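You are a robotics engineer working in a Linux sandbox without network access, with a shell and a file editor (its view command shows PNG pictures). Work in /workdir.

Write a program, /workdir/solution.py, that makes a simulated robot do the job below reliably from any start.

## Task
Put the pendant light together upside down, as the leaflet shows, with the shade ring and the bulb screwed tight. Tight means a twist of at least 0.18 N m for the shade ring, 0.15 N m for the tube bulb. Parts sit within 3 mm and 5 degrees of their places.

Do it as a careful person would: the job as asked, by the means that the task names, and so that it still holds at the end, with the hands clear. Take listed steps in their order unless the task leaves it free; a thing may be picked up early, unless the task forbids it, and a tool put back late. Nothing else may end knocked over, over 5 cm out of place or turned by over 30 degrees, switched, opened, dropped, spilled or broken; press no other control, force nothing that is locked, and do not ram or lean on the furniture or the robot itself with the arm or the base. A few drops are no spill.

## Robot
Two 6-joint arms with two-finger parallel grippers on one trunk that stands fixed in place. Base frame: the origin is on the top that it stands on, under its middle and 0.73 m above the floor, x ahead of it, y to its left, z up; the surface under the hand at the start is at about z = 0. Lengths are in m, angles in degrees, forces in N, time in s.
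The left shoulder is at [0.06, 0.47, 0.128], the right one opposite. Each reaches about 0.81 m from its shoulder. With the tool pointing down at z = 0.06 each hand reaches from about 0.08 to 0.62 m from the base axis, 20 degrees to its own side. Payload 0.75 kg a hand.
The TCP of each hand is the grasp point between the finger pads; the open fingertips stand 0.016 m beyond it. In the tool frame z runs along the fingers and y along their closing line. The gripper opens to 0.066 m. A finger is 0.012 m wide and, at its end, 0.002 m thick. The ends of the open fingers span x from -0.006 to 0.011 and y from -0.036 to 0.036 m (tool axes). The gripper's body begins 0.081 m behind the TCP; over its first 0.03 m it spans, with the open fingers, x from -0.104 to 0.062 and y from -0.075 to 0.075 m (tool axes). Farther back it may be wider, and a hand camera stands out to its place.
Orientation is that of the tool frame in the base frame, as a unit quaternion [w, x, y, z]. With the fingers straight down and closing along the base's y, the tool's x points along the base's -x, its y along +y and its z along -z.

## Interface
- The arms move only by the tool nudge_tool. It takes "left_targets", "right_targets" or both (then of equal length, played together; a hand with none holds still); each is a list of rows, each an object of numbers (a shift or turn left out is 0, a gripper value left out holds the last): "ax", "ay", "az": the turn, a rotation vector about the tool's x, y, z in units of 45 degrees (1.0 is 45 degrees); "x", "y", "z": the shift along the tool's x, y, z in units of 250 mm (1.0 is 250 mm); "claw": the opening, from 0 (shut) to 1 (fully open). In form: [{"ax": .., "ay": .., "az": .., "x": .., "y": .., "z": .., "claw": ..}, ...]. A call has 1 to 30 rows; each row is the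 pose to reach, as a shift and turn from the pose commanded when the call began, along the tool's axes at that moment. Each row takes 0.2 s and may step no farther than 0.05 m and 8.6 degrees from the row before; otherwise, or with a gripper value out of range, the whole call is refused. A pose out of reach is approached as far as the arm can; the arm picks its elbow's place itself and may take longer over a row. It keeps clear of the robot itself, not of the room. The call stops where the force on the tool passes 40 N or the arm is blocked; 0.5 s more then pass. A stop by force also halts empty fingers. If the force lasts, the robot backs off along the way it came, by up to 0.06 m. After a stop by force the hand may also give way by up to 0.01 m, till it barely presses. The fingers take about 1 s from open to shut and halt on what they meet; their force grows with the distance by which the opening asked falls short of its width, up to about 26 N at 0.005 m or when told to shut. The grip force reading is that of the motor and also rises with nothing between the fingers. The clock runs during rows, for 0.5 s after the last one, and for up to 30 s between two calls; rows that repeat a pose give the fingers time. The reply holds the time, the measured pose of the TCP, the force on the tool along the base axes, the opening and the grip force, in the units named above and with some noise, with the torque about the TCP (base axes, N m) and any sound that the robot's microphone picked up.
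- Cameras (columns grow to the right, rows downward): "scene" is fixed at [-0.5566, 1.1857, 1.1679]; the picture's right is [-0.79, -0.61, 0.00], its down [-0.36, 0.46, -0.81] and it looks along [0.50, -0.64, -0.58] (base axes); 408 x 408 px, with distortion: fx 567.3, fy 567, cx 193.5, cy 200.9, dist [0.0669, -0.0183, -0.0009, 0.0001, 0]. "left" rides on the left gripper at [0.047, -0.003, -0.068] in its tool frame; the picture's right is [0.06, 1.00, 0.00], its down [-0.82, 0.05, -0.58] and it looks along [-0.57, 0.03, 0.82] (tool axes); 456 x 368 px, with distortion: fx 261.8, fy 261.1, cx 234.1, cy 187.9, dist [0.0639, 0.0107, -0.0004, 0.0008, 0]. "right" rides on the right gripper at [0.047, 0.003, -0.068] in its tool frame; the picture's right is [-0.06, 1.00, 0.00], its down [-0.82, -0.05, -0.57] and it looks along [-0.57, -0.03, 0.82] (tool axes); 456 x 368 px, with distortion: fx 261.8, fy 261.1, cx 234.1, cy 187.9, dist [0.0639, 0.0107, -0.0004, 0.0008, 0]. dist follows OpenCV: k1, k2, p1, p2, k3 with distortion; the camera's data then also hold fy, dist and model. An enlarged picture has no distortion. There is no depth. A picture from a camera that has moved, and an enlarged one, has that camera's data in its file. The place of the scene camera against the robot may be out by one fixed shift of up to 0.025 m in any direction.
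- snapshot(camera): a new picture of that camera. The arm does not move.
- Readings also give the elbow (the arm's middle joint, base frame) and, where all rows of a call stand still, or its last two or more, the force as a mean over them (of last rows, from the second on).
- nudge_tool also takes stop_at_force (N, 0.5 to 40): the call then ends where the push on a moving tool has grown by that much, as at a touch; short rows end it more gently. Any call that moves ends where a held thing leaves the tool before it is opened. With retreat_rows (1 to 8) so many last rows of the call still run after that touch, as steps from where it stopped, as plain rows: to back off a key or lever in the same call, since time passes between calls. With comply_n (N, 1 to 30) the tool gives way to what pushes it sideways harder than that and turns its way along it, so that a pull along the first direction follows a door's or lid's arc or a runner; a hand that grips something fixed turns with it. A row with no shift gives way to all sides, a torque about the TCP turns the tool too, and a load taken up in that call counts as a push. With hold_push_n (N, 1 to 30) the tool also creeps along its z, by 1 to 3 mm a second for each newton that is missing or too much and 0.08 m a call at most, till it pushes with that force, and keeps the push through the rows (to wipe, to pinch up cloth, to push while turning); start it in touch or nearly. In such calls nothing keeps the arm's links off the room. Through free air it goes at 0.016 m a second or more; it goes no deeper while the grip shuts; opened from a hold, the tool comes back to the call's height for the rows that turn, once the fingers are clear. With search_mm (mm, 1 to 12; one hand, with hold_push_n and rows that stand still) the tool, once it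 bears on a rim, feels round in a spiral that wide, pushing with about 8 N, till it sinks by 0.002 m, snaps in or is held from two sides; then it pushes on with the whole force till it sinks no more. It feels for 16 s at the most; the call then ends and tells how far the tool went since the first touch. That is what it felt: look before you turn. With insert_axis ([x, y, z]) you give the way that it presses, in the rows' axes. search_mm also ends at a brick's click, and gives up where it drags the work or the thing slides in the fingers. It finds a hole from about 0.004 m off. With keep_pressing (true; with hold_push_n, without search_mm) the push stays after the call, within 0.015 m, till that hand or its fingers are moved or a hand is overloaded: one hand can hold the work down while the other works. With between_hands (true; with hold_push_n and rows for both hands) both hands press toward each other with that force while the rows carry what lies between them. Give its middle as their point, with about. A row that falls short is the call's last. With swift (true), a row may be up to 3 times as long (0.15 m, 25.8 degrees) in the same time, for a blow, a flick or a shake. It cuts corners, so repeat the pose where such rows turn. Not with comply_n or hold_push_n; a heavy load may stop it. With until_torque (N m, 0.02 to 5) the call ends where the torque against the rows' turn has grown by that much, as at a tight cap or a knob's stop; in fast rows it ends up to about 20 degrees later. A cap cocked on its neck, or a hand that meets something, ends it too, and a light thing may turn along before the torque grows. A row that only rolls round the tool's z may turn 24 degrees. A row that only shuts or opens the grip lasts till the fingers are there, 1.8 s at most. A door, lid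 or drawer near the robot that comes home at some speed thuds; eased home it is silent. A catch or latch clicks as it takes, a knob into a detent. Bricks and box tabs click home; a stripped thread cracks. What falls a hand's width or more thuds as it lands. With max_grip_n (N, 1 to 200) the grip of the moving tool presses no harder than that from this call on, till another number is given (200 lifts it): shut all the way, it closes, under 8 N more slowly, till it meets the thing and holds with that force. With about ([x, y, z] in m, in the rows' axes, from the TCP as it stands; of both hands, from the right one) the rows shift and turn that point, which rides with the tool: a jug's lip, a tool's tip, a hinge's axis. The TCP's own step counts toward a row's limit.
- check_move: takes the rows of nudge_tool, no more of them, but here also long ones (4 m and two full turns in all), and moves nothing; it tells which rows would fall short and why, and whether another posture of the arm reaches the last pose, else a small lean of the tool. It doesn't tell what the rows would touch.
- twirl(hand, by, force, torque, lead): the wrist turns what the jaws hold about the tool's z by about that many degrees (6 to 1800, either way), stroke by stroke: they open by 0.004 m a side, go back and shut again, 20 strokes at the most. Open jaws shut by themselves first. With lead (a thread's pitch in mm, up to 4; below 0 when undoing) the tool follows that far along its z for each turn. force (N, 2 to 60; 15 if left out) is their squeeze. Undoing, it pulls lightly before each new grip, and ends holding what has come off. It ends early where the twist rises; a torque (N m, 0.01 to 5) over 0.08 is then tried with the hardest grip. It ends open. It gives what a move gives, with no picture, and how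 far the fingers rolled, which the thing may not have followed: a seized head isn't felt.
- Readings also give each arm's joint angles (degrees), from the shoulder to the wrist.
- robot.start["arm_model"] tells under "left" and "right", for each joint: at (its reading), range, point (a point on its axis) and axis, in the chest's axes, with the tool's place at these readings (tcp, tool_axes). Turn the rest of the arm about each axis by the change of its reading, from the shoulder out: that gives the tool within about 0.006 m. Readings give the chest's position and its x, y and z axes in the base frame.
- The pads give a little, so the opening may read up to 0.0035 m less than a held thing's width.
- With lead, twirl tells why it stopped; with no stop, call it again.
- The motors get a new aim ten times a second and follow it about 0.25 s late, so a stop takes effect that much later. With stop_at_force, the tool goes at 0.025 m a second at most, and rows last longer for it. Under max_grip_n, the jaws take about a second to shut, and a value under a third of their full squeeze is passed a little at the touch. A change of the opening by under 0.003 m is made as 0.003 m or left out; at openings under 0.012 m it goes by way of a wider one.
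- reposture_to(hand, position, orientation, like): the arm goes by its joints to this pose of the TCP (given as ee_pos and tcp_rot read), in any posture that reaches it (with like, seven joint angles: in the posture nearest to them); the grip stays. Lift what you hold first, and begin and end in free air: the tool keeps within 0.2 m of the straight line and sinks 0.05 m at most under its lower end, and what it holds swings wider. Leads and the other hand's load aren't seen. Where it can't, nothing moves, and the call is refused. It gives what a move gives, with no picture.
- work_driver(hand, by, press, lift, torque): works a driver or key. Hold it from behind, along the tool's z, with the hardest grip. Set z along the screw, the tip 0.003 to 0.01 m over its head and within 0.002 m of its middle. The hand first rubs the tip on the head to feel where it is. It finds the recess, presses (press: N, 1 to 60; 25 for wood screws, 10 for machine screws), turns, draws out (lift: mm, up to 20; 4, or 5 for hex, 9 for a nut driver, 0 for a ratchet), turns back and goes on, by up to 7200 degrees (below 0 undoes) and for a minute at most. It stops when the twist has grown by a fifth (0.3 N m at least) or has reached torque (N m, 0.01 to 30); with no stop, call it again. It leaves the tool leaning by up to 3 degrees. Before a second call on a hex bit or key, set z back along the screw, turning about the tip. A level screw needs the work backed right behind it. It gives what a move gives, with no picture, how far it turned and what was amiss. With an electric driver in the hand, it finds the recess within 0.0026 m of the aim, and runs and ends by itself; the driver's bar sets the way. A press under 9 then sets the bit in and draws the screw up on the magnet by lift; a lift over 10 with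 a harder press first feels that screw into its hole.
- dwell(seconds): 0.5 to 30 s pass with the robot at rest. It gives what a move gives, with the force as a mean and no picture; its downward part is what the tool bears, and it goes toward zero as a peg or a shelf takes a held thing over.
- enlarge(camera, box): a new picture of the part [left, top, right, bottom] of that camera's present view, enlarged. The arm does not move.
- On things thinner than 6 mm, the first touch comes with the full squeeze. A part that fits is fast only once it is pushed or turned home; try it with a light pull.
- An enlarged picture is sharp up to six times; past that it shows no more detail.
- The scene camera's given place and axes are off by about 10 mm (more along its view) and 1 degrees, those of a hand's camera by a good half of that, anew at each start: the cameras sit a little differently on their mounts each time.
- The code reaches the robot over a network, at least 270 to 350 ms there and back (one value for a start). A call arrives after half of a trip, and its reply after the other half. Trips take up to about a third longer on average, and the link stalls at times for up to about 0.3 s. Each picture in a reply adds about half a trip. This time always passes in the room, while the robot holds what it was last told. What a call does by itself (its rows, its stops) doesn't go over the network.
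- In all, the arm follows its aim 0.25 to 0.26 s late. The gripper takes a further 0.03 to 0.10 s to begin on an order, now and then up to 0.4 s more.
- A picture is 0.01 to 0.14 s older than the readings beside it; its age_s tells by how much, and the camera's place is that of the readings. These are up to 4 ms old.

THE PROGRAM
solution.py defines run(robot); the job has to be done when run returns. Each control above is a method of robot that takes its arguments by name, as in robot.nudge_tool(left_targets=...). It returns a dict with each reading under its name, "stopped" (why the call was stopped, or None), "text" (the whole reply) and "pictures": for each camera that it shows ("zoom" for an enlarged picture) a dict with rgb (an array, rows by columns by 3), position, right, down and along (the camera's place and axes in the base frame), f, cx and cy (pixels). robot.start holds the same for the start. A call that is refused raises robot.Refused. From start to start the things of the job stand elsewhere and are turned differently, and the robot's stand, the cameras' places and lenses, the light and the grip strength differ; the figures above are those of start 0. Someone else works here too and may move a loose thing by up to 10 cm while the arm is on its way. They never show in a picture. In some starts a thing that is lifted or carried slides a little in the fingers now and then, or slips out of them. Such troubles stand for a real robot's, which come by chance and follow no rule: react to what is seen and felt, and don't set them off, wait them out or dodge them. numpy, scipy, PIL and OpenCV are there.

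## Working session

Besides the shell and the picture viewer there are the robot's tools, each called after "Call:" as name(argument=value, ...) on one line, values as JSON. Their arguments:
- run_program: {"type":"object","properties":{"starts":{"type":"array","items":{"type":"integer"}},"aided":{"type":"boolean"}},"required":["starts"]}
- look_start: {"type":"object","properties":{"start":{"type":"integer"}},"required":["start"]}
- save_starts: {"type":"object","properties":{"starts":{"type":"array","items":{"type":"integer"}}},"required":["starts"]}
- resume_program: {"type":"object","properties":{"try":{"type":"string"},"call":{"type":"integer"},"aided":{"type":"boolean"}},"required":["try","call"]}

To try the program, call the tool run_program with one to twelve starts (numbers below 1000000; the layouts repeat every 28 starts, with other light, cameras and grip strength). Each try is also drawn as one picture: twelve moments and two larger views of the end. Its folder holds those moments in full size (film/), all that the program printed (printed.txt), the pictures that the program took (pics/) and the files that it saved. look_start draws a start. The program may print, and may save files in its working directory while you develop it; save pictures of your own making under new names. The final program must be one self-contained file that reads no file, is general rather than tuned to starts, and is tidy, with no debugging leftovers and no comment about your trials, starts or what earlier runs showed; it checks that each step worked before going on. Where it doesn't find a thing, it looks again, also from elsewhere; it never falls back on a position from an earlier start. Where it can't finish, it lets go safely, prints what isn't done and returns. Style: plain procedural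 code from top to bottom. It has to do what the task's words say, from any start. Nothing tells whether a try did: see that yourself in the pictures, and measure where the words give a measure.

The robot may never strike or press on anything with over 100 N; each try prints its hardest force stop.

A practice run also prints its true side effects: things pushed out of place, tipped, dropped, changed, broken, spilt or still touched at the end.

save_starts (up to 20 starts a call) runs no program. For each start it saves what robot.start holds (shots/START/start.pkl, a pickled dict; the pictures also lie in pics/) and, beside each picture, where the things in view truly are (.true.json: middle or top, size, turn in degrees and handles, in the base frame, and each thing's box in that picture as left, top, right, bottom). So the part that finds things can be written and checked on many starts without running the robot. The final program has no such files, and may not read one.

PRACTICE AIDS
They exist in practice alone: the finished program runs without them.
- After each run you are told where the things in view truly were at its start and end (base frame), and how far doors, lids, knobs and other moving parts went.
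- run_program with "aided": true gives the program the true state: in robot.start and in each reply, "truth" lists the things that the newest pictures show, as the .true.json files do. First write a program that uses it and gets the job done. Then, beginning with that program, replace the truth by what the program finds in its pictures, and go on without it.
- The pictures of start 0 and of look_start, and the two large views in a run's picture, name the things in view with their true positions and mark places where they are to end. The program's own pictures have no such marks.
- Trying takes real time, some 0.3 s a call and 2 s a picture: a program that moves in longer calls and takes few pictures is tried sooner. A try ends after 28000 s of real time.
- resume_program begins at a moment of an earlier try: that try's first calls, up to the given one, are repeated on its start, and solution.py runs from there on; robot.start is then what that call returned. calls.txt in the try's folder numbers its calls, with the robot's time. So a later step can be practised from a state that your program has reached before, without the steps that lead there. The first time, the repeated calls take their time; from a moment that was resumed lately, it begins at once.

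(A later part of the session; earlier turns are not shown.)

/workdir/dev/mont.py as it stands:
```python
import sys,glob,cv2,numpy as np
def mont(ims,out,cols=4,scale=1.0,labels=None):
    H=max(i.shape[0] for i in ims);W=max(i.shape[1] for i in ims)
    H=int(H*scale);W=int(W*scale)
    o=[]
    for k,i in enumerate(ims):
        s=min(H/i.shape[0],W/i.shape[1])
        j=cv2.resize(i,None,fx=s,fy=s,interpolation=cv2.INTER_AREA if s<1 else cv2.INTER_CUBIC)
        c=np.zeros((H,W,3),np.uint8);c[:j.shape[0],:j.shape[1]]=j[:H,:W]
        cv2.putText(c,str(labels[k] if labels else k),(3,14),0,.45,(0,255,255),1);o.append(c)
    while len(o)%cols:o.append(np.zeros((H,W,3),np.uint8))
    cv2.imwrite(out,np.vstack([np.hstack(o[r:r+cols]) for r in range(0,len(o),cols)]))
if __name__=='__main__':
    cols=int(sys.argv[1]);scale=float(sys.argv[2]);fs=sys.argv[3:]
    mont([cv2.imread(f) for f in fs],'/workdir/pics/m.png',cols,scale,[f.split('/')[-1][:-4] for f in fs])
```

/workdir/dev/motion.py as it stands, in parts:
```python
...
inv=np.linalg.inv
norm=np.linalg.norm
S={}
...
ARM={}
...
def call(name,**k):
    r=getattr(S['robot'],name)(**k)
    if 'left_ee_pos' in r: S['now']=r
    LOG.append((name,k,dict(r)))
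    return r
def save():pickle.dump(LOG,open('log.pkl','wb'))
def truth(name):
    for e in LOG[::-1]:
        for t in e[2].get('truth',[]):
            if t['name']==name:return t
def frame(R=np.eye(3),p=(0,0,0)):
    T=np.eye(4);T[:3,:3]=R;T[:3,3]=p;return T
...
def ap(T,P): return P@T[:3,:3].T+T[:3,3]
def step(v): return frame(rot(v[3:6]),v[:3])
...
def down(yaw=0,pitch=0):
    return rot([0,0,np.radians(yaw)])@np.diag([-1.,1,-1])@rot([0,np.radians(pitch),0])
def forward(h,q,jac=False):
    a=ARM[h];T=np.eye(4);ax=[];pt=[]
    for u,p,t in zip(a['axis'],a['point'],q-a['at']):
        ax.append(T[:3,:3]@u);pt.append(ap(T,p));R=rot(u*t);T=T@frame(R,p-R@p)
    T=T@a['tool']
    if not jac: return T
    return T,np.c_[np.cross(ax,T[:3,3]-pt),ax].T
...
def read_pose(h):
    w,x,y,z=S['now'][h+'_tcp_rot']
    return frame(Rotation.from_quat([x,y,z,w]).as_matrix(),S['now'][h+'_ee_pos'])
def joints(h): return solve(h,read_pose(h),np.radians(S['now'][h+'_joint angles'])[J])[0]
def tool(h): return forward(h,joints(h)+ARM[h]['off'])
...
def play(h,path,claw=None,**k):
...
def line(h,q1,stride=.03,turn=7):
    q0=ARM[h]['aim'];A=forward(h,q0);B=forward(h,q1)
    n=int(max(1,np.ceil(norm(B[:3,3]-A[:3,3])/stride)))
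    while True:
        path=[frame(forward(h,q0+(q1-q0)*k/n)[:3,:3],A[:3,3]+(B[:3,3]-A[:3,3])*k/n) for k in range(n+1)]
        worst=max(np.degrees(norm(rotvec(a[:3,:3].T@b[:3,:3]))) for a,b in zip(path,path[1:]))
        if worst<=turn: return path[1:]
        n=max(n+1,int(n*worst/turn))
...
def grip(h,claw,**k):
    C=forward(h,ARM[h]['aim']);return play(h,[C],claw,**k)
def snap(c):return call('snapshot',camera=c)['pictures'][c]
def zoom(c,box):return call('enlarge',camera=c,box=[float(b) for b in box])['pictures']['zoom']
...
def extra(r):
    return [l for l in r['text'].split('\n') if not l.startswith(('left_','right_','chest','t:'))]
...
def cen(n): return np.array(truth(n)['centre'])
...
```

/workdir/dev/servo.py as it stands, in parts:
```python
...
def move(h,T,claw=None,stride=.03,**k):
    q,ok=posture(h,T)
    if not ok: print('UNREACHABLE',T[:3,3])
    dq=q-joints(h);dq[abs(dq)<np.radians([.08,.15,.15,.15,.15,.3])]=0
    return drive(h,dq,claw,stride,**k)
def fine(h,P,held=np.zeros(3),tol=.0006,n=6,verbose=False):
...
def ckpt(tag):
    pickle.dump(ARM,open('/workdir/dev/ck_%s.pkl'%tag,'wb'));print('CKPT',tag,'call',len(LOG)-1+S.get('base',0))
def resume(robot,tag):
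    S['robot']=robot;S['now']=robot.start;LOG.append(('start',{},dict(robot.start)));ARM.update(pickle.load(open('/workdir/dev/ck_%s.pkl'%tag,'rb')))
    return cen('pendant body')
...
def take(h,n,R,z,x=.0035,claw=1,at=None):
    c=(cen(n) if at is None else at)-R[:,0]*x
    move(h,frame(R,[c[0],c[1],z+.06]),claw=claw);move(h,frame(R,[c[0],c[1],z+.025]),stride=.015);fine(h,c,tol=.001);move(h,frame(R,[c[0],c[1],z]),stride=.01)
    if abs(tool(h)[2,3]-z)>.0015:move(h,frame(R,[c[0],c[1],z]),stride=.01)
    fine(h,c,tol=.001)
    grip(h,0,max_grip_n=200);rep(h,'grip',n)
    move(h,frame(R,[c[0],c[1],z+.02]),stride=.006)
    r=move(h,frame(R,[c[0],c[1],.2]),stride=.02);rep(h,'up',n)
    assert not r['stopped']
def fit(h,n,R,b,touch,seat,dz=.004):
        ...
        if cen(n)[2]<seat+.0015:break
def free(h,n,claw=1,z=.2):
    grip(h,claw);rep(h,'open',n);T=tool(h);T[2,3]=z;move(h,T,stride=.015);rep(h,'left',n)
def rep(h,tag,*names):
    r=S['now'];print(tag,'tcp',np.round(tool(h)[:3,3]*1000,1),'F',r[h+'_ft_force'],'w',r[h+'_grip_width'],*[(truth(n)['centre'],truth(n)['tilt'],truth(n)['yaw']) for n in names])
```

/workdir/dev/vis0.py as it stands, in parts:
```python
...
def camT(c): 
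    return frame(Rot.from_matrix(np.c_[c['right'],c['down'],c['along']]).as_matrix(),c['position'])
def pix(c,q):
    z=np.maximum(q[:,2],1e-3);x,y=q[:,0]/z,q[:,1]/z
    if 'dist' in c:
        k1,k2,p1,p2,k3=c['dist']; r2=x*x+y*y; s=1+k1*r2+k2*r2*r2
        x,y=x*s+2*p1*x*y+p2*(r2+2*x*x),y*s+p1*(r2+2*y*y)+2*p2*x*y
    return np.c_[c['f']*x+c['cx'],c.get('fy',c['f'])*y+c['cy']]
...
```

```bash
cd /workdir; head -24 runs/014_start0/printed.txt; sed -n '90,99p' runs/014_start0/calls.txt | cut -c1-150
```

```text
grip tcp [ 275.1 -263.9   29.9] F [-2.0, 0.0, 6.9] w 0.0518 ([0.272, -0.265, 0.018], 0, 95.0)
up tcp [ 273.4 -264.2  199.3] F [-0.3, -0.6, -3.1] w 0.0518 ([0.271, -0.265, 0.188], 0, 94.0)
over tcp [267.1  -6.5 165.7] F [0.8, -0.4, 0.0] w 0.0518 ([0.265, -0.01, 0.153], 0, 144.0)
 held [ 3.81 -0.25 12.44]
 low tcp [267.5  -5.8 164.3] F [0.7, 3.2, 2.6] w 0.0518 ([0.266, -0.009, 0.152], 1, 144.0)
 low tcp [267.6  -5.7 159.9] F [0.9, 3.6, 2.1] w 0.0518 ([0.266, -0.009, 0.148], 1, 144.0)
 low tcp [267.2  -6.  155.5] F [1.3, 3.5, 1.3] w 0.0518 ([0.266, -0.009, 0.143], 0, 144.0)
 low tcp [267.3  -5.9 152.4] F [-0.3, 3.2, 2.0] w 0.0518 ([0.266, -0.009, 0.14], 0, 144.0)
 low tcp [267.4  -6.  147.7] F [1.9, 4.4, 1.6] w 0.0518 ([0.266, -0.009, 0.135], 0, 144.0)
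 low tcp [267.5  -5.9 143.3] F [1.9, 3.1, 1.6] w 0.0518 ([0.266, -0.009, 0.131], 0, 144.0)
 low tcp [267.5  -6.2 140.4] F [0.7, 3.0, 1.8] w 0.0518 ([0.266, -0.009, 0.128], 0, 144.0)
 low tcp [267.6  -5.9 136.3] F [0.2, 1.8, 1.2] w 0.0518 ([0.266, -0.009, 0.124], 0, 144.0)
 low tcp [267.5  -6.  133.3] F [1.2, 2.7, 1.9] w 0.0518 ([0.266, -0.009, 0.121], 0, 144.0)
 low tcp [267.6  -5.8 130.4] F [0.7, 2.4, 6.1] w 0.0518 ([0.266, -0.009, 0.118], 0, 144.0)
open tcp [267.6  -5.6 129.1] F [1.0, 3.4, 0.7] w 0.0656 ([0.266, -0.009, 0.118], 0, 144.0)
left tcp [266.9  -7.3 202.7] F [-4.0, -6.9, -3.6] w 0.0656 ([0.266, -0.009, 0.118], 0, 144.0)
CKPT collar call 34
grip tcp [254.3 326.9  57.7] F [1.1, 0.4, 3.5] w 0.0026 ([0.286, 0.241, 0.034], 1, 14.0)
up tcp [252.2 328.5 199. ] F [-1.5, 0.2, -4.2] w 0.0026 ([0.284, 0.244, 0.164], 3, 14.0)
over tcp [232.2  75.7 205.5] F [2.0, -3.5, -1.3] w 0.0026 ([0.265, -0.01, 0.171], 3, 13.0)
 held [  2.87 -91.61  34.98]
 low tcp [232.2  75.  203.4] F [2.8, -4.1, -0.3] w 0.0026 ([0.265, -0.011, 0.169], 2, 13.0)
 low tcp [232.3  74.8 200.3] F [3.1, -5.3, 0.4] w 0.0026 ([0.265, -0.011, 0.166], 2, 13.0)
 low tcp [232.1  74.7 197.2] F [2.2, -4.3, 0.1] w 0.0026 ([0.265, -0.011, 0.163], 2, 13.0)
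90 123.6 s nudge_tool
91 126.6 s nudge_tool
92 128.2 s nudge_tool
93 129.3 s nudge_tool
94 130.4 s nudge_tool
95 131.4 s nudge_tool
96 132.8 s nudge_tool
97 134.2 s nudge_tool
98 136.0 s nudge_tool
99 137.1 s nudge_tool
```

```bash
cd /workdir; ls runs/014_start0/film runs/014_start0/pics | head -40; python3 dev/mont.py 3 1 $(ls runs/014_start0/pics/*.png | tail -4 | head -3) $(ls runs/014_start0/film/*.png | sed -n '8,10p')
```

```text
runs/014_start0/film:
00_0s.png
01_12s.png
02_28s.png
03_39s.png
04_55s.png
05_67s.png
06_86s.png
07_97s.png
08_115s.png
09_128s.png
10_156s.png
11_166s.png

runs/014_start0/pics:
000_left.json
000_left.png
000_right.json
000_right.png
000_scene.json
000_scene.png
026_right.json
026_right.png
065_left.json
065_left.png
101_right.json
101_right.png
140_right.json
140_right.png
143_right.json
143_right.png
```

View /workdir/pics/m.png

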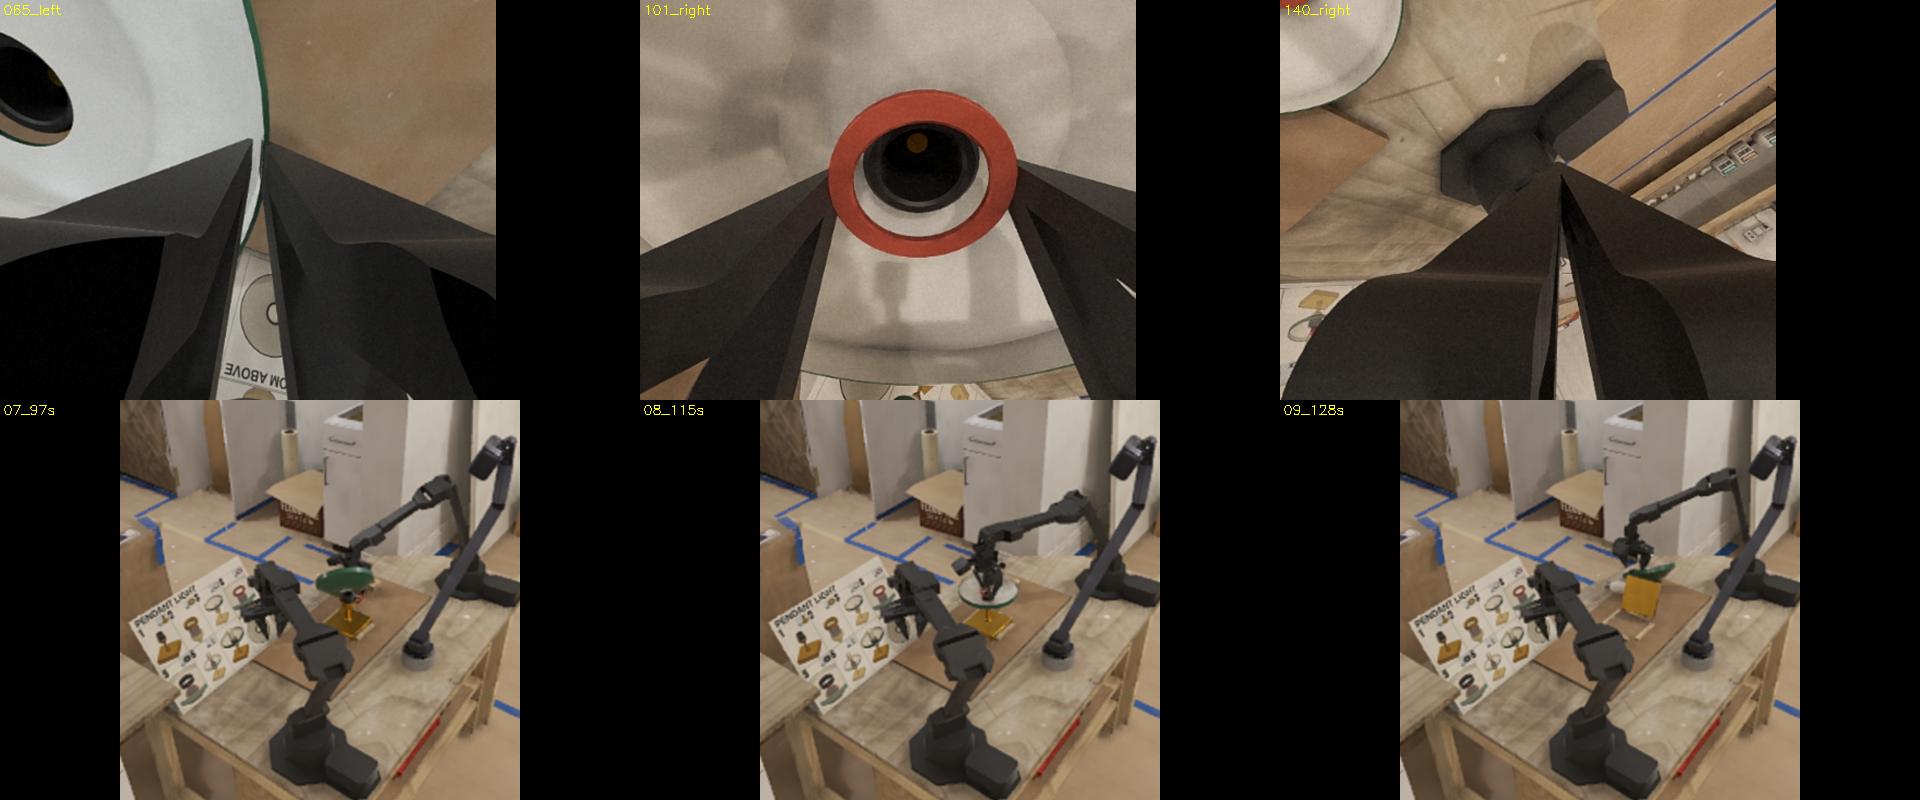

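```bash
cd /workdir; python3 - <<'EOF'
s=open('dev/servo.py').read()
s=s.replace("    if not ok: print('UNREACHABLE',T[:3,3])\n    dq","    assert ok,('UNREACHABLE',T[:3,3])\n    dq")
s=s.replace("    move(h,frame(R,[c[0],c[1],z+.06]),claw=claw);","    move(h,frame(R,[c[0],c[1],.21]),claw=claw);move(h,frame(R,[c[0],c[1],z+.06]));")
s=s.replace("r=move(h,frame(R,[c[0],c[1],.2]),stride=.02);rep(h,'up',n)\n    assert not r['stopped']","r=move(h,frame(R,[c[0],c[1],.215]),stride=.02);rep(h,'up',n)\n    assert not r['stopped'] and cen(n)[2]>.1")
s=s.replace("claw=1,z=.2)","claw=1,z=.215)")
open('dev/servo.py','w').write(s)
EOF
cat > dev/exp9.py <<'EOF'
def run(robot):
    b=resume(robot,'collar');S['base']=34
    try:
        h='right';n='fibre washer'
        take(h,n,down(0),.035);move(h,frame(down(40),[.2,-.33,.24]))
        h='left';n='enamel shade';c=cen(n);u=np.array([.06,.47,0])-b;u[2]=0;u/=norm(u)
        R=down(np.degrees(np.arctan2(u[1],u[0]))-90)
        take(h,n,R,.060,claw=.4,at=c+u*.094);fit(h,n,R,b,.142+.0215,.124+.0215);free(h,n,.4,.22)
        move('left',frame(down(-30),[0.25,0.37,0.24]));ckpt('shade')
        h='right';n='fibre washer'
        fit(h,n,down(60),b,.144,.132);free(h,n);ckpt('washer')
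        n='shade ring'
        take(h,n,down(90),.031);ckpt('ringheld');fit(h,n,down(60),b,.149,.146);snap(h);ckpt('ringon')
    finally: save()
EOF
cat dev/motion.py dev/servo.py dev/exp9.py > solution.py
```

```text
(no output)
```

Call:
resume_program(try="014_start0", call=34, aided=true)

```text
start 0: the program ran to its end; ended at 155 s after 75 calls; force stops 0; side effects: pd ring is still touched; picture: runs/015_start0/film.png
truly, at the start (base frame, m): brass collar middle [0.272, -0.264, 0.018], turned 95.0 degrees; enamel shade middle [0.287, 0.24, 0.034], turned 14.0 degrees; fibre washer middle [0.325, -0.15, 0.022], turned -90.0 degrees; shade ring middle [0.414, -0.275, 0.019], turned 67.0 degrees; tube bulb middle [0.408, -0.18, 0.034], turned 105.0 degrees; pendant body middle [0.265, -0.01, 0.077], turned -90.0 degrees; light kit board middle [0.265, -0.01, 0.017], turned -90.0 degrees; leaflet middle [0.518, 0.37, 0.133], turned -90.0 degrees
truly, at the end (base frame, m): brass collar middle [0.266, -0.009, 0.118], turned 144.0 degrees; enamel shade middle [0.265, -0.01, 0.146], turned 14.0 degrees; fibre washer middle [0.265, -0.01, 0.129], turned -18.0 degrees; shade ring middle [0.265, -0.01, 0.148], turned 42.0 degrees; pendant body middle [0.265, -0.01, 0.077], turned -90.0 degrees; light kit board middle [0.265, -0.01, 0.017], turned -90.0 degrees; leaflet middle [0.518, 0.37, 0.133], turned -90.0 degrees; panel kit board middle [0.115, -0.01, -0.222], turned -90.0 degrees
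327.3  58.4] F [0.2, -0.6, 2.4] w 0.0026 ([0.286, 0.242, 0.034], 0, 14.0)
up tcp [253.8 328.9 215.1] F [-0.5, -0.9, -5.1] w 0.0026 ([0.287, 0.245, 0.18], 3, 14.0)
over tcp [229.8  74.5 204.6] F [0.7, -3.0, -1.0] w 0.0026 ([0.265, -0.01, 0.169], 3, 14.0)
 held [  1.01 -91.41  35.37]
 low tcp [229.6  74.5 201.9] F [2.7, -6.2, 0.0] w 0.0026 ([0.265, -0.01, 0.166], 3, 14.0)
 low tcp [229.7  74.9 197. ] F [3.6, -6.8, -0.1] w 0.0026 ([0.265, -0.01, 0.162], 3, 14.0)
 low tcp [229.9  74.3 194.2] F [1.2, -4.9, -0.7] w 0.0026 ([0.265, -0.01, 0.159], 3, 14.0)
 low tcp [229.8  74.9 190.3] F [2.1, -4.5, 0.0] w 0.0026 ([0.265, -0.01, 0.155], 3, 14.0)
 low tcp [229.8  74.6 187.3] F [2.1, -3.9, 0.5] w 0.0026 ([0.265, -0.01, 0.152], 3, 14.0)
 low tcp [230.   74.3 185.1] F [1.6, -4.4, 0.8] w 0.0026 ([0.265, -0.01, 0.147], 3, 14.0)
 low tcp [230.   74.7 180.7] F [1.8, -4.3, 0.6] w 0.0026 ([0.265, -0.011, 0.146], 1, 14.0)
open tcp [230.   74.6 180.8] F [-0.2, -2.6, -0.5] w 0.0266 ([0.265, -0.01, 0.146], 0, 14.0)
left tcp [228.3  75.6 216. ] F [0.6, 0.8, -2.5] w 0.0266 ([0.265, -0.01, 0.146], 0, 14.0)
CKPT shade call 71
over tcp [266.4  -7.8 162.3] F [4.0, 7.4, 1.8] w 0.0518 ([0.265, -0.01, 0.151], 1, -18.0)
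 held [ 2.73 -0.22 11.06]
 low tcp [266.1  -7.5 159.2] F [2.4, 7.2, 2.1] w 0.0518 ([0.265, -0.01, 0.148], 1, -18.0)
 low tcp [266.1  -7.7 155.1] F [3.5, 7.1, 1.1] w 0.0518 ([0.265, -0.01, 0.144], 1, -18.0)
 low tcp [266.3  -7.5 152.2] F [2.7, 6.4, 1.2] w 0.0518 ([0.265, -0.01, 0.141], 1, -18.0)
 low tcp [266.   -7.8 148. ] F [4.0, 5.8, 1.6] w 0.0518 ([0.265, -0.01, 0.137], 1, -18.0)
 low tcp [265.7  -7.9 143.8] F [2.5, 6.8, 2.8] w 0.0518 ([0.265, -0.01, 0.133], 1, -18.0)
open tcp [265.1  -7.9 144. ] F [2.2, 4.9, 0.7] w 0.0659 ([0.265, -0.011, 0.129], 0, -18.0)
left tcp [264.3  -8.  219. ] F [-3.6, -7.8, -4.0] w 0.0659 ([0.265, -0.011, 0.129], 0, -18.0)
CKPT washer call 91
grip tcp [ 413.4 -272.4   29.9] F [0.9, 0.9, 5.3] w 0.0518 ([0.415, -0.275, 0.019], 0, 67.0)
up tcp [ 415.2 -273.2  213.7] F [-0.1, 0.0, -1.9] w 0.0512 ([0.417, -0.276, 0.203], 0, 72.0)
CKPT ringheld call 100
over tcp [266.2  -7.7 170.4] F [0.2, 1.7, 1.7] w 0.0512 ([0.265, -0.01, 0.159], 1, 42.0)
 held [ 2.62 -0.2  11.23]
 low tcp [266.3  -7.8 165.7] F [1.1, 0.9, 2.0] w 0.0512 ([0.265, -0.01, 0.155], 1, 42.0)
 low tcp [266.4  -7.5 161.6] F [0.2, 1.4, 1.1] w 0.0512 ([0.265, -0.01, 0.151], 1, 42.0)
 low tcp [266.   -7.6 159.4] F [1.4, 2.1, 8.5] w 0.0512 ([0.265, -0.01, 0.148], 0, 42.0)
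CKPT ringon call 109
```

```bash
cd /workdir; cat > dev/exp10.py <<'EOF'
def run(robot):
    b=resume(robot,'ringon');S['base']=109;h='right';n='shade ring'
    try:
        for by in(180,360,720,720):
            r=call('twirl',hand=h,by=by,force=15,lead=2.5,torque=.25);rep(h,'twirl',n,'pendant body','enamel shade');print(r['t'],r['right_joint angles'],r['right_ft_torque'],r['text'].split('\n')[0],extra(r)[1:],[k for k in r if not k.startswith(('left','right'))] if by==180 else '')
            snap(h)
            if r['stopped']:break
    finally: save()
EOF
cat dev/motion.py dev/servo.py dev/exp10.py > solution.py
```

```text
(no output)
```

Call:
resume_program(try="015_start0", call=109, aided=true)

```text
start 0: the program ran to its end; ended at 212 s after 2 calls; force stops 0; side effects: pd ring is still touched; picture: runs/016_start0/film.png
truly, at the start (base frame, m): brass collar middle [0.272, -0.264, 0.018], turned 95.0 degrees; enamel shade middle [0.287, 0.24, 0.034], turned 14.0 degrees; fibre washer middle [0.325, -0.15, 0.022], turned -90.0 degrees; shade ring middle [0.414, -0.275, 0.019], turned 67.0 degrees; tube bulb middle [0.408, -0.18, 0.034], turned 105.0 degrees; pendant body middle [0.265, -0.01, 0.077], turned -90.0 degrees; light kit board middle [0.265, -0.01, 0.017], turned -90.0 degrees; leaflet middle [0.518, 0.37, 0.133], turned -90.0 degrees
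truly, at the end (base frame, m): enamel shade middle [0.265, -0.009, 0.146], turned 14.0 degrees; fibre washer middle [0.264, -0.01, 0.129], turned -29.0 degrees; shade ring middle [0.265, -0.009, 0.147], turned -124.0 degrees; pendant body middle [0.265, -0.009, 0.077], turned -90.0 degrees; light kit board middle [0.265, -0.01, 0.017], turned -90.0 degrees; leaflet middle [0.518, 0.37, 0.133], turned -90.0 degrees; panel kit board middle [0.115, -0.01, -0.222], turned -90.0 degrees
twirl tcp [265.6  -5.7 159.1] F [0.1, 2.6, 1.0] w 0.0509 ([0.265, -0.009, 0.147], 0, -124.0) ([0.265, -0.009, 0.077], 0, -90.0) ([0.265, -0.009, 0.146], 0, 14.0)
210.9 [66.6, 32.5, 0.0, 55.9, -1.4, 92.1, 174.8] [-0.03, 0.07, 0.08] t: 210.9 ['strokes: 5', 'stopped: the arm has no room for the strokes'] ['stopped', 'text', 't', 'chest position', 'chest axes', 'fingers rolled', 'strokes', 'truth', 'pictures']
```

```bash
cd /workdir; python3 - <<'EOF'
import pickle
L=pickle.load(open('runs/016_start0/log.pkl','rb'))
print(L[0][2]['right_joint angles']);print(L[1][2]['text'])
EOF
python3 dev/mont.py 2 1 $(ls runs/015_start0/pics/*.png | tail -1) $(ls runs/016_start0/pics/*.png | tail -1)
```

```text
[66.7, 31.3, 0.0, 57.9, -1.9, 90.6, 2.7]
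t: 210.9
left_ee_pos: [0.2425, 0.3732, 0.2443]
left_tcp_rot: [-0.007, 0.226, 0.974, -0.024]
left_ft_force: [-0.1, -0.6, 0.6]
left_ft_torque: [-0.01, 0.03, -0.02]
left_grip_width: 0.0266
left_gripper_force: 0.0
left_joint angles: [25.1, -28.7, 0.0, 114.1, 2.9, 94.9, -0.7]
left_elbow: [-0.023, 0.5088, 0.42]
right_ee_pos: [0.2666, -0.0043, 0.1572]
right_tcp_rot: [0.014, 0.81, 0.586, 0.001]
right_ft_force: [0.1, 2.6, 1.0]
right_ft_torque: [-0.03, 0.07, 0.08]
right_grip_width: 0.0509
right_gripper_force: 14.8
right_joint angles: [66.6, 32.5, 0.0, 55.9, -1.4, 92.1, 174.8]
right_elbow: [0.1438, -0.2759, 0.349]
chest position: [-0.0001, 0.0, 0.128]
chest axes: [[1.0, 0.0, 0.0], [0.0, 1.0, 0.0], [0.0, 0.0, 1.0]]
fingers rolled: 164.0
strokes: 5
stopped: the arm has no room for the strokes
```

View /workdir/pics/m.png

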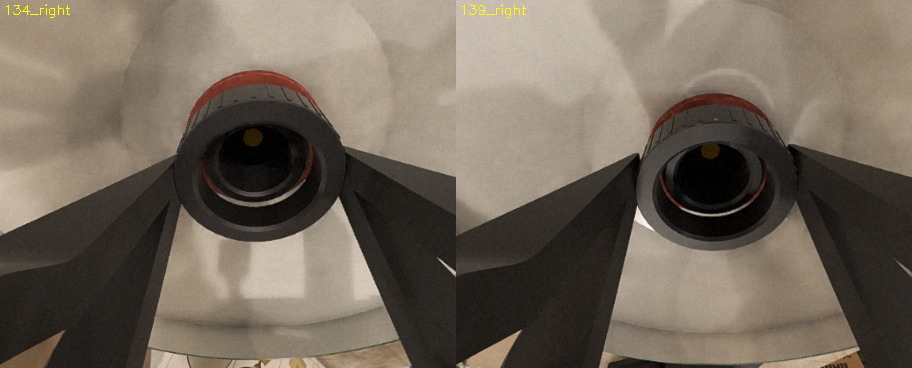

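```bash
cd /workdir; cat > dev/exp10.py <<'EOF'
def roll(h,deg,lead=0,rate=20,claw=None,**k):
    n=int(np.ceil(abs(deg)/rate));C=forward(h,ARM[h]['aim'])
    return play(h,[C@step([0,0,lead*deg/360*i/n,0,0,np.radians(deg*i/n)]) for i in range(1,n+1)],claw,**k)
def run(robot):
    b=resume(robot,'ringon');S['base']=109;h='right';n='shade ring'
    def show(tag):
        r=S['now'];rep(h,tag+' %.0f q6 %.0f Tz %.2f'%(r['t'],r[h+'_joint angles'][6],r[h+'_ft_torque'][2]),n)
    try:
        for s in range(7):
            while S['now'][h+'_joint angles'][6]<150:
                r=roll(h,min(110,160-S['now'][h+'_joint angles'][6]),.0025,rate=8,until_torque=.2);show('turn')
                if r['stopped']:print(extra(r)[1:]);ckpt('tight');return
            grip(h,.95);roll(h,-160-S['now'][h+'_joint angles'][6],rate=8)
            fine(h,b,tol=.0008);grip(h,0);show('grip')
    finally: save()
EOF
cat dev/motion.py dev/servo.py dev/exp10.py > solution.py
```

```text
(no output)
```

Call:
resume_program(try="015_start0", call=109, aided=true)

```text
start 0: the program ran to its end; ended at 290 s after 47 calls; force stops 0; side effects: pd shade is still touched; pd washer is still touched; pd ring is still touched; picture: runs/017_start0/film.png
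truly, at the start (base frame, m): brass collar middle [0.272, -0.264, 0.018], turned 95.0 degrees; enamel shade middle [0.287, 0.24, 0.034], turned 14.0 degrees; fibre washer middle [0.325, -0.15, 0.022], turned -90.0 degrees; shade ring middle [0.414, -0.275, 0.019], turned 67.0 degrees; tube bulb middle [0.408, -0.18, 0.034], turned 105.0 degrees; pendant body middle [0.265, -0.01, 0.077], turned -90.0 degrees; light kit board middle [0.265, -0.01, 0.017], turned -90.0 degrees; leaflet middle [0.518, 0.37, 0.133], turned -90.0 degrees
truly, at the end (base frame, m): enamel shade middle [0.264, -0.009, 0.146], turned -89.0 degrees; fibre washer middle [0.264, -0.009, 0.129], turned 11.0 degrees; shade ring middle [0.265, -0.01, 0.138], turned -24.0 degrees; pendant body middle [0.265, -0.01, 0.077], turned -91.0 degrees; light kit board middle [0.265, -0.01, 0.017], turned -90.0 degrees; leaflet middle [0.518, 0.37, 0.133], turned -90.0 degrees; panel kit board middle [0.115, -0.01, -0.222], turned -90.0 degrees
turn 159 q6 112 Tz 0.12 tcp [266.3 -10.8 159.1] F [-1.3, -3.7, 9.6] w 0.0518 ([0.265, -0.009, 0.148], 0, -71.0)
turn 161 q6 160 Tz 0.09 tcp [264.5 -10.6 158.7] F [-2.4, -4.3, 11.5] w 0.0518 ([0.265, -0.008, 0.148], 0, -118.0)
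grip 176 q6 -160 Tz -0.02 tcp [262.8 -10.7 151.2] F [-0.3, -3.5, 0.0] w 0.0512 ([0.265, -0.009, 0.147], 0, -118.0)
turn 180 q6 -50 Tz 0.15 tcp [263.4  -9.5 151. ] F [1.7, 1.7, 0.3] w 0.0509 ([0.264, -0.012, 0.147], 1, 131.0)
turn 183 q6 59 Tz 0.10 tcp [265.4  -9.9 150.4] F [1.0, 0.9, -0.6] w 0.0509 ([0.263, -0.01, 0.147], 1, 21.0)
turn 187 q6 160 Tz 0.05 tcp [264.4 -12.1 149.2] F [1.3, 2.8, 3.5] w 0.0509 ([0.265, -0.01, 0.145], 0, -81.0)
grip 205 q6 -160 Tz 0.00 tcp [264.5 -10.  148.4] F [-0.9, -4.0, -1.0] w 0.0522 ([0.265, -0.01, 0.145], 0, -81.0)
turn 209 q6 -50 Tz 0.12 tcp [264.6  -9.8 147.6] F [1.5, 1.9, 1.8] w 0.0522 ([0.265, -0.01, 0.144], 0, 170.0)
turn 214 q6 60 Tz 0.23 tcp [264.1  -9.2 147.8] F [-0.4, -0.7, 3.0] w 0.0522 ([0.265, -0.009, 0.144], 0, 60.0)
turn 217 q6 160 Tz 0.21 tcp [264.8  -8.7 147.8] F [1.2, 2.2, 2.9] w 0.0522 ([0.265, -0.009, 0.143], 0, -40.0)
grip 231 q6 -160 Tz -0.01 tcp [264.3  -9.7 146. ] F [0.7, 4.2, 3.3] w 0.0522 ([0.265, -0.01, 0.143], 0, -40.0)
turn 235 q6 -50 Tz 0.11 tcp [264.8  -9.9 146.2] F [-0.2, -1.2, 3.0] w 0.0522 ([0.265, -0.01, 0.142], 0, -136.0)
turn 239 q6 60 Tz 0.12 tcp [264.4  -9.9 145.8] F [-0.8, -1.8, 0.4] w 0.0518 ([0.265, -0.01, 0.141], 0, 115.0)
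turn 242 q6 160 Tz 0.10 tcp [264.6  -9.6 145.1] F [0.4, 0.7, 1.4] w 0.0518 ([0.265, -0.01, 0.141], 0, 15.0)
grip 256 q6 -159 Tz -0.12 tcp [264.9  -9.8 144.3] F [-1.3, -4.3, -0.1] w 0.0525 ([0.265, -0.01, 0.141], 0, 14.0)
turn 262 q6 -50 Tz 0.20 tcp [264.9  -9.7 143.9] F [0.6, -0.6, 1.1] w 0.0525 ([0.265, -0.01, 0.14], 0, -94.0)
turn 265 q6 60 Tz 0.18 tcp [264.9  -9.8 143.9] F [-1.1, -4.4, 0.8] w 0.0522 ([0.265, -0.01, 0.139], 0, 156.0)
turn 268 q6 160 Tz 0.17 tcp [264.9  -9.5 143.8] F [0.1, -2.8, -0.1] w 0.0522 ([0.265, -0.01, 0.139], 0, 56.0)
grip 284 q6 -160 Tz -0.03 tcp [263.7 -10.7 144.3] F [0.5, 2.0, 2.3] w 0.0525 ([0.265, -0.01, 0.139], 0, 56.0)
stopped stopped in row 12 (right hand): the torque grew by the amount asked; the commanded pose is now the measured one
turn 290 q6 -72 Tz -0.27 tcp [263.5  -8.4 144.3] F [-0.2, 2.2, 2.2] w 0.0528 ([0.265, -0.01, 0.138], 0, -24.0)
['stopped in row 12 (right hand): the torque grew by the amount asked; the commanded pose is now the measured one']
CKPT tight call 156
```

```bash
cd /workdir; python3 - <<'EOF'
s=open('dev/exp10.py').read()
open('dev/servo.py','a').write(s[:s.index('def run')])
EOF
cat > dev/exp10.py <<'EOF'
def run(robot):
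    b=resume(robot,'tight');S['base']=156;h='right';n='shade ring'
    ARM[h]['aim'][5]=joints(h)[5]
    try:
        for i in range(36):
            r=roll(h,2 if i<24 else 4)
            print('%.1f %.1f Tz %.2f'%(np.degrees(ARM[h]['aim'][5]),np.degrees(joints(h)[5]),r[h+'_ft_torque'][2]),truth(n)['yaw'],truth('pendant body')['yaw'],truth('enamel shade')['yaw'],r[h+'_grip_width'],extra(r)[1:])
    finally: save()
EOF
cat dev/motion.py dev/servo.py dev/exp10.py > solution.py
```

```text
(no output)
```

Call:
resume_program(try="017_start0", call=156, aided=true)

```text
start 0: the program ran to its end; ended at 329 s after 36 calls; force stops 0; side effects: pd shade is still touched; pd washer is still touched; pd ring is still touched; picture: runs/018_start0/film.png
truly, at the start (base frame, m): brass collar middle [0.272, -0.264, 0.018], turned 95.0 degrees; enamel shade middle [0.287, 0.24, 0.034], turned 14.0 degrees; fibre washer middle [0.325, -0.15, 0.022], turned -90.0 degrees; shade ring middle [0.414, -0.275, 0.019], turned 67.0 degrees; tube bulb middle [0.408, -0.18, 0.034], turned 105.0 degrees; pendant body middle [0.265, -0.01, 0.077], turned -90.0 degrees; light kit board middle [0.265, -0.01, 0.017], turned -90.0 degrees; leaflet middle [0.518, 0.37, 0.133], turned -90.0 degrees
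truly, at the end (base frame, m): enamel shade middle [0.265, -0.005, 0.147], turned -106.0 degrees; fibre washer middle [0.265, -0.005, 0.131], turned -8.0 degrees; shade ring middle [0.265, -0.006, 0.14], turned -44.0 degrees; pendant body middle [0.265, -0.008, 0.079], turned -91.0 degrees; light kit board middle [0.265, -0.01, 0.017], turned -90.0 degrees; leaflet middle [0.518, 0.37, 0.133], turned -90.0 degrees; panel kit board middle [0.115, -0.01, -0.222], turned -90.0 degrees
-70.2 -72.1 Tz 0.29 -24.0 -91.0 -89.0 0.0528 []
-68.2 -70.3 Tz 0.42 -26.0 -91.0 -90.0 0.0528 []
-66.2 -68.2 Tz 0.57 -28.0 -91.0 -92.0 0.0528 []
-64.2 -66.5 Tz 0.61 -29.0 -91.0 -93.0 0.0528 []
-62.2 -64.4 Tz 0.56 -31.0 -91.0 -94.0 0.0528 []
-60.2 -62.8 Tz 0.59 -31.0 -91.0 -95.0 0.0528 []
-58.2 -60.6 Tz 0.59 -32.0 -91.0 -95.0 0.0528 []
-56.2 -58.5 Tz 0.52 -32.0 -91.0 -95.0 0.0528 []
-54.2 -56.5 Tz 0.49 -32.0 -91.0 -96.0 0.0528 []
-52.2 -54.1 Tz 0.50 -33.0 -91.0 -96.0 0.0528 []
-50.2 -52.1 Tz 0.46 -33.0 -91.0 -96.0 0.0528 []
-48.2 -49.9 Tz 0.37 -33.0 -91.0 -96.0 0.0525 []
-46.2 -48.2 Tz 0.36 -33.0 -91.0 -96.0 0.0525 []
-44.2 -45.9 Tz 0.31 -33.0 -91.0 -97.0 0.0522 []
-42.2 -44.0 Tz 0.31 -34.0 -91.0 -97.0 0.0518 []
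-40.2 -42.6 Tz 0.67 -34.0 -91.0 -97.0 0.0518 []
-38.2 -41.2 Tz 0.75 -34.0 -91.0 -97.0 0.0515 []
-36.2 -39.3 Tz 0.95 -35.0 -91.0 -98.0 0.0515 []
-34.2 -36.9 Tz 0.90 -36.0 -91.0 -98.0 0.0518 []
-32.2 -35.4 Tz 0.95 -36.0 -91.0 -99.0 0.0518 []
-30.2 -32.7 Tz 0.72 -36.0 -91.0 -99.0 0.0525 []
-28.2 -30.9 Tz 0.76 -37.0 -91.0 -99.0 0.0525 []
-26.2 -28.7 Tz 0.74 -37.0 -91.0 -100.0 0.0528 []
-24.2 -27.1 Tz 0.85 -37.0 -91.0 -100.0 0.0528 []
-20.2 -22.7 Tz 0.76 -38.0 -91.0 -100.0 0.0528 []
-16.2 -18.6 Tz 0.63 -38.0 -91.0 -100.0 0.0525 []
-12.2 -14.4 Tz 0.55 -38.0 -91.0 -101.0 0.0515 []
-8.2 -11.1 Tz 0.90 -39.0 -91.0 -101.0 0.0512 []
-4.2 -6.4 Tz 0.54 -40.0 -91.0 -102.0 0.0509 []
-0.2 -2.6 Tz 0.48 -42.0 -91.0 -104.0 0.0512 []
3.8 1.7 Tz 0.47 -42.0 -91.0 -104.0 0.0512 []
7.8 5.2 Tz 0.71 -42.0 -91.0 -104.0 0.0515 []
11.8 8.9 Tz 0.89 -43.0 -91.0 -105.0 0.0522 []
15.8 13.9 Tz 0.43 -43.0 -91.0 -105.0 0.0515 []
19.8 17.5 Tz 0.46 -44.0 -91.0 -105.0 0.0506 []
23.8 21.0 Tz 0.79 -44.0 -91.0 -106.0 0.0502 []
```

```bash
cd /workdir; cat > dev/exp10.py <<'EOF'
def run(robot):
    b=resume(robot,'tight');S['base']=156;h='right';n='shade ring'
    ARM[h]['aim'][5]=joints(h)[5]
    try:
        roll(h,3);roll(h,3);free(h,n);c=cen('tube bulb');print(truth('tube bulb'))
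        move(h,frame(down(20),[c[0]-.03,c[1]-.05,.215]));ckpt('ringdone');snap(h)
        move(h,frame(down(0),[.3,-.15,.25]));move('left',frame(down(-90,-50),[.3,.15,.26]));snap('left')
        move(h,frame(down(90),[.3,-.15,.25]));snap('left');zoom('scene',[180,40,340,200])
    finally: save()
EOF
cat dev/motion.py dev/servo.py dev/exp10.py > solution.py
```

```text
(no output)
```

Call:
resume_program(try="017_start0", call=156, aided=true)

```text
start 0: the program crashed; ended at 296 s after 4 calls; force stops 0; side effects: none; picture: runs/019_start0/film.png
truly, at the start (base frame, m): brass collar middle [0.272, -0.264, 0.018], turned 95.0 degrees; enamel shade middle [0.287, 0.24, 0.034], turned 14.0 degrees; fibre washer middle [0.325, -0.15, 0.022], turned -90.0 degrees; shade ring middle [0.414, -0.275, 0.019], turned 67.0 degrees; tube bulb middle [0.408, -0.18, 0.034], turned 105.0 degrees; pendant body middle [0.265, -0.01, 0.077], turned -90.0 degrees; light kit board middle [0.265, -0.01, 0.017], turned -90.0 degrees; leaflet middle [0.518, 0.37, 0.133], turned -90.0 degrees
truly, at the end (base frame, m): enamel shade middle [0.264, -0.009, 0.146], turned -92.0 degrees; fibre washer middle [0.264, -0.009, 0.129], turned 7.0 degrees; shade ring middle [0.265, -0.01, 0.138], turned -28.0 degrees; pendant body middle [0.265, -0.01, 0.077], turned -91.0 degrees; light kit board middle [0.265, -0.01, 0.017], turned -90.0 degrees; leaflet middle [0.518, 0.37, 0.133], turned -90.0 degrees
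open tcp [263.4  -8.3 144.5] F [-1.2, -0.8, 0.0] w 0.0659 ([0.265, -0.01, 0.138], 0, -28.0)
left tcp [262.8  -9.1 212.2] F [-3.7, -8.7, -4.4] w 0.0656 ([0.265, -0.01, 0.138], 0, -28.0)
Traceback (most recent call last):
  File "solution.py", line 215, in run
    roll(h,3);roll(h,3);free(h,n);c=cen('tube bulb');print(truth('tube bulb'))
                                    ~~~^^^^^^^^^^^^^
  File "solution.py", line 129, in cen
    def cen(n): return np.array(truth(n)['centre'])
                                ~~~~~~~~^^^^^^^^^^
TypeError: 'NoneType' object is not subscriptable
```

```bash
cd /workdir; python3 dev/mont.py 4 1 $(ls runs/019_start0/pics/*.png | tail -4)
```

```text
ls: cannot access 'runs/019_start0/pics/*.png': No such file or directory
Traceback (most recent call last):
  File "/workdir/dev/mont.py", line 15, in <module>
    mont([cv2.imread(f) for f in fs],'/workdir/pics/m.png',cols,scale,[f.split('/')[-1][:-4] for f in fs])
    ~~~~^^^^^^^^^^^^^^^^^^^^^^^^^^^^^^^^^^^^^^^^^^^^^^^^^^^^^^^^^^^^^^^^^^^^^^^^^^^^^^^^^^^^^^^^^^^^^^^^^^
  File "/workdir/dev/mont.py", line 3, in mont
    H=max(i.shape[0] for i in ims);W=max(i.shape[1] for i in ims)
ValueError: max() iterable argument is empty
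```

View /workdir/pics/m.png

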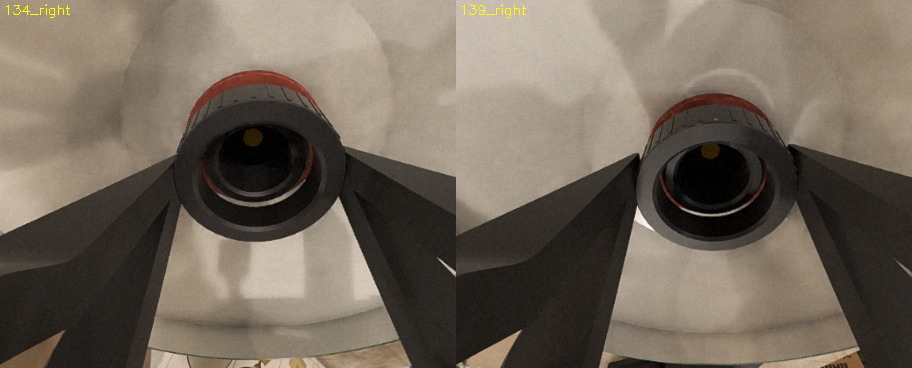

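```bash
cd /workdir; sed -i "s/c=cen('tube bulb');print(truth('tube bulb'))/c=[.4,-.15]/; s/ckpt('ringdone');snap(h)/ckpt('ringdone');snap(h);print(truth('tube bulb'))/" dev/exp10.py; cat dev/motion.py dev/servo.py dev/exp10.py > solution.py
```

```text
(no output)
```

Call:
resume_program(try="017_start0", call=156, aided=true)

```text
start 0: the program ran to its end; ended at 311 s after 12 calls; force stops 0; side effects: none; picture: runs/020_start0/film.png
truly, at the start (base frame, m): brass collar middle [0.272, -0.264, 0.018], turned 95.0 degrees; enamel shade middle [0.287, 0.24, 0.034], turned 14.0 degrees; fibre washer middle [0.325, -0.15, 0.022], turned -90.0 degrees; shade ring middle [0.414, -0.275, 0.019], turned 67.0 degrees; tube bulb middle [0.408, -0.18, 0.034], turned 105.0 degrees; pendant body middle [0.265, -0.01, 0.077], turned -90.0 degrees; light kit board middle [0.265, -0.01, 0.017], turned -90.0 degrees; leaflet middle [0.518, 0.37, 0.133], turned -90.0 degrees
truly, at the end (base frame, m): enamel shade middle [0.264, -0.009, 0.146], turned -92.0 degrees; fibre washer middle [0.264, -0.009, 0.129], turned 8.0 degrees; shade ring middle [0.265, -0.01, 0.138], turned -28.0 degrees; tube bulb middle [0.402, -0.16, 0.034], turned 108.0 degrees; pendant body middle [0.265, -0.01, 0.077], turned -91.0 degrees; light kit board middle [0.265, -0.01, 0.017], turned -90.0 degrees; leaflet middle [0.518, 0.37, 0.133], turned -90.0 degrees
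open tcp [263.3  -8.2 144.5] F [-1.0, -1.2, 1.0] w 0.0659 ([0.265, -0.01, 0.138], 0, -28.0)
left tcp [262.9  -8.9 212.4] F [-3.8, -8.8, -4.4] w 0.0656 ([0.265, -0.01, 0.138], 0, -28.0)
CKPT ringdone call 161
{'name': 'tube bulb', 'centre': [0.402, -0.16, 0.034], 'size': [0.043, 0.043, 0.11], 'yaw': 108.0, 'tilt': 90, 'foot_top_z': [0.004, 0.063]}
```

```bash
cd /workdir; python3 dev/mont.py 4 1 $(ls runs/020_start0/pics/*.png | tail -4)
```

```text
(no output)
```

View /workdir/pics/m.png

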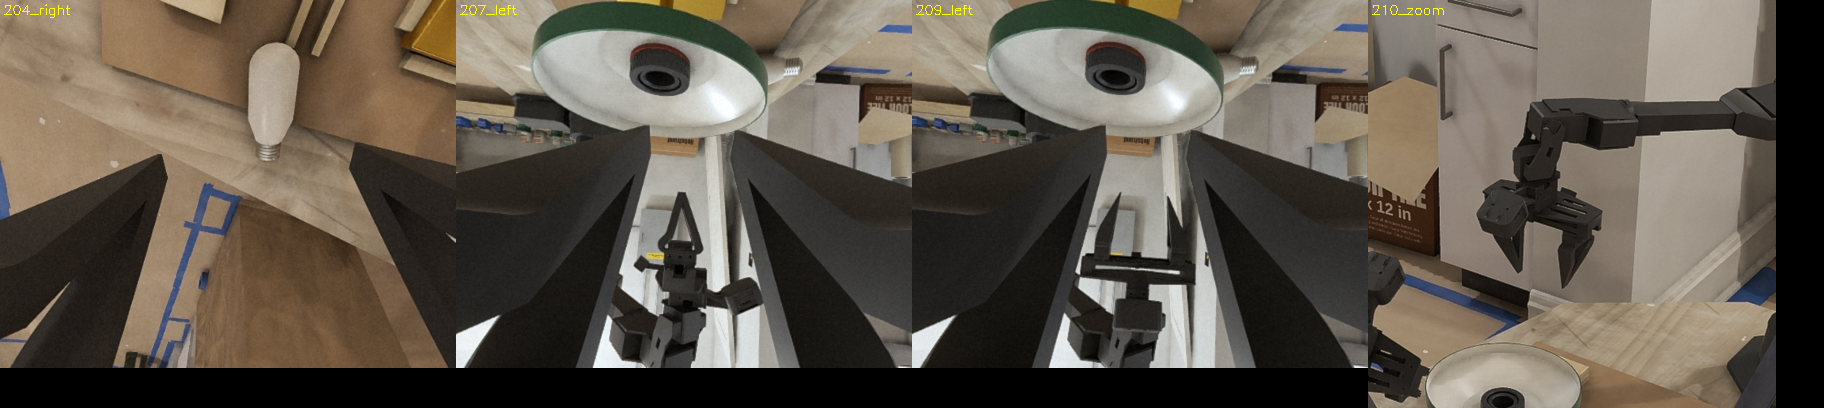

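```bash
cd /workdir; cat > /tmp/ov.py <<'EOF'
import sys;sys.path.insert(0,'/workdir/dev')
exec(open('/workdir/dev/motion.py').read())
import vis0,itertools
L=pickle.load(open('/workdir/runs/020_start0/log.pkl','rb'));ARM.update(pickle.load(open('/workdir/dev/ck_ringdone.pkl','rb')))
BOX=[(-.032,.032,.075,-.115,-.081),(.03,.062,.016,-.105,-.065),(-.104,-.03,.025,-.165,-.10),(-.035,.035,.035,-.22,-.115)]
ims=[]
for e in L:
    if 'left_ee_pos' in e[2]:S['now']=e[2]
    if e[0]=='snapshot' and e[1]['camera']=='left':
        c=e[2]['pictures']['left'];C=tool('left')@inv(read_pose('left'))@vis0.camT(c);X=inv(C)@tool('right')
        im=cv2.resize(c['rgb'][...,::-1],None,fx=4,fy=4,interpolation=cv2.INTER_CUBIC)
        for x0,x1,y,z0,z1 in BOX+[(-.002,.009,.033,.0155,.016)]:
            P=np.array(list(itertools.product((x0,x1),(-y,y),(z0,z1))));U=(vis0.pix(c,ap(X,P))*4+2).astype(int)
            for i in range(8):
                for k in(1,2,4):cv2.line(im,tuple(map(int,U[i])),tuple(map(int,U[i^k])),(0,255,255),1)
        ims.append(im[700:,550:1300])
cv2.imwrite('/workdir/pics/m.png',np.hstack(ims))
EOF
python3 /tmp/ov.py
```

```text
(no output)
```

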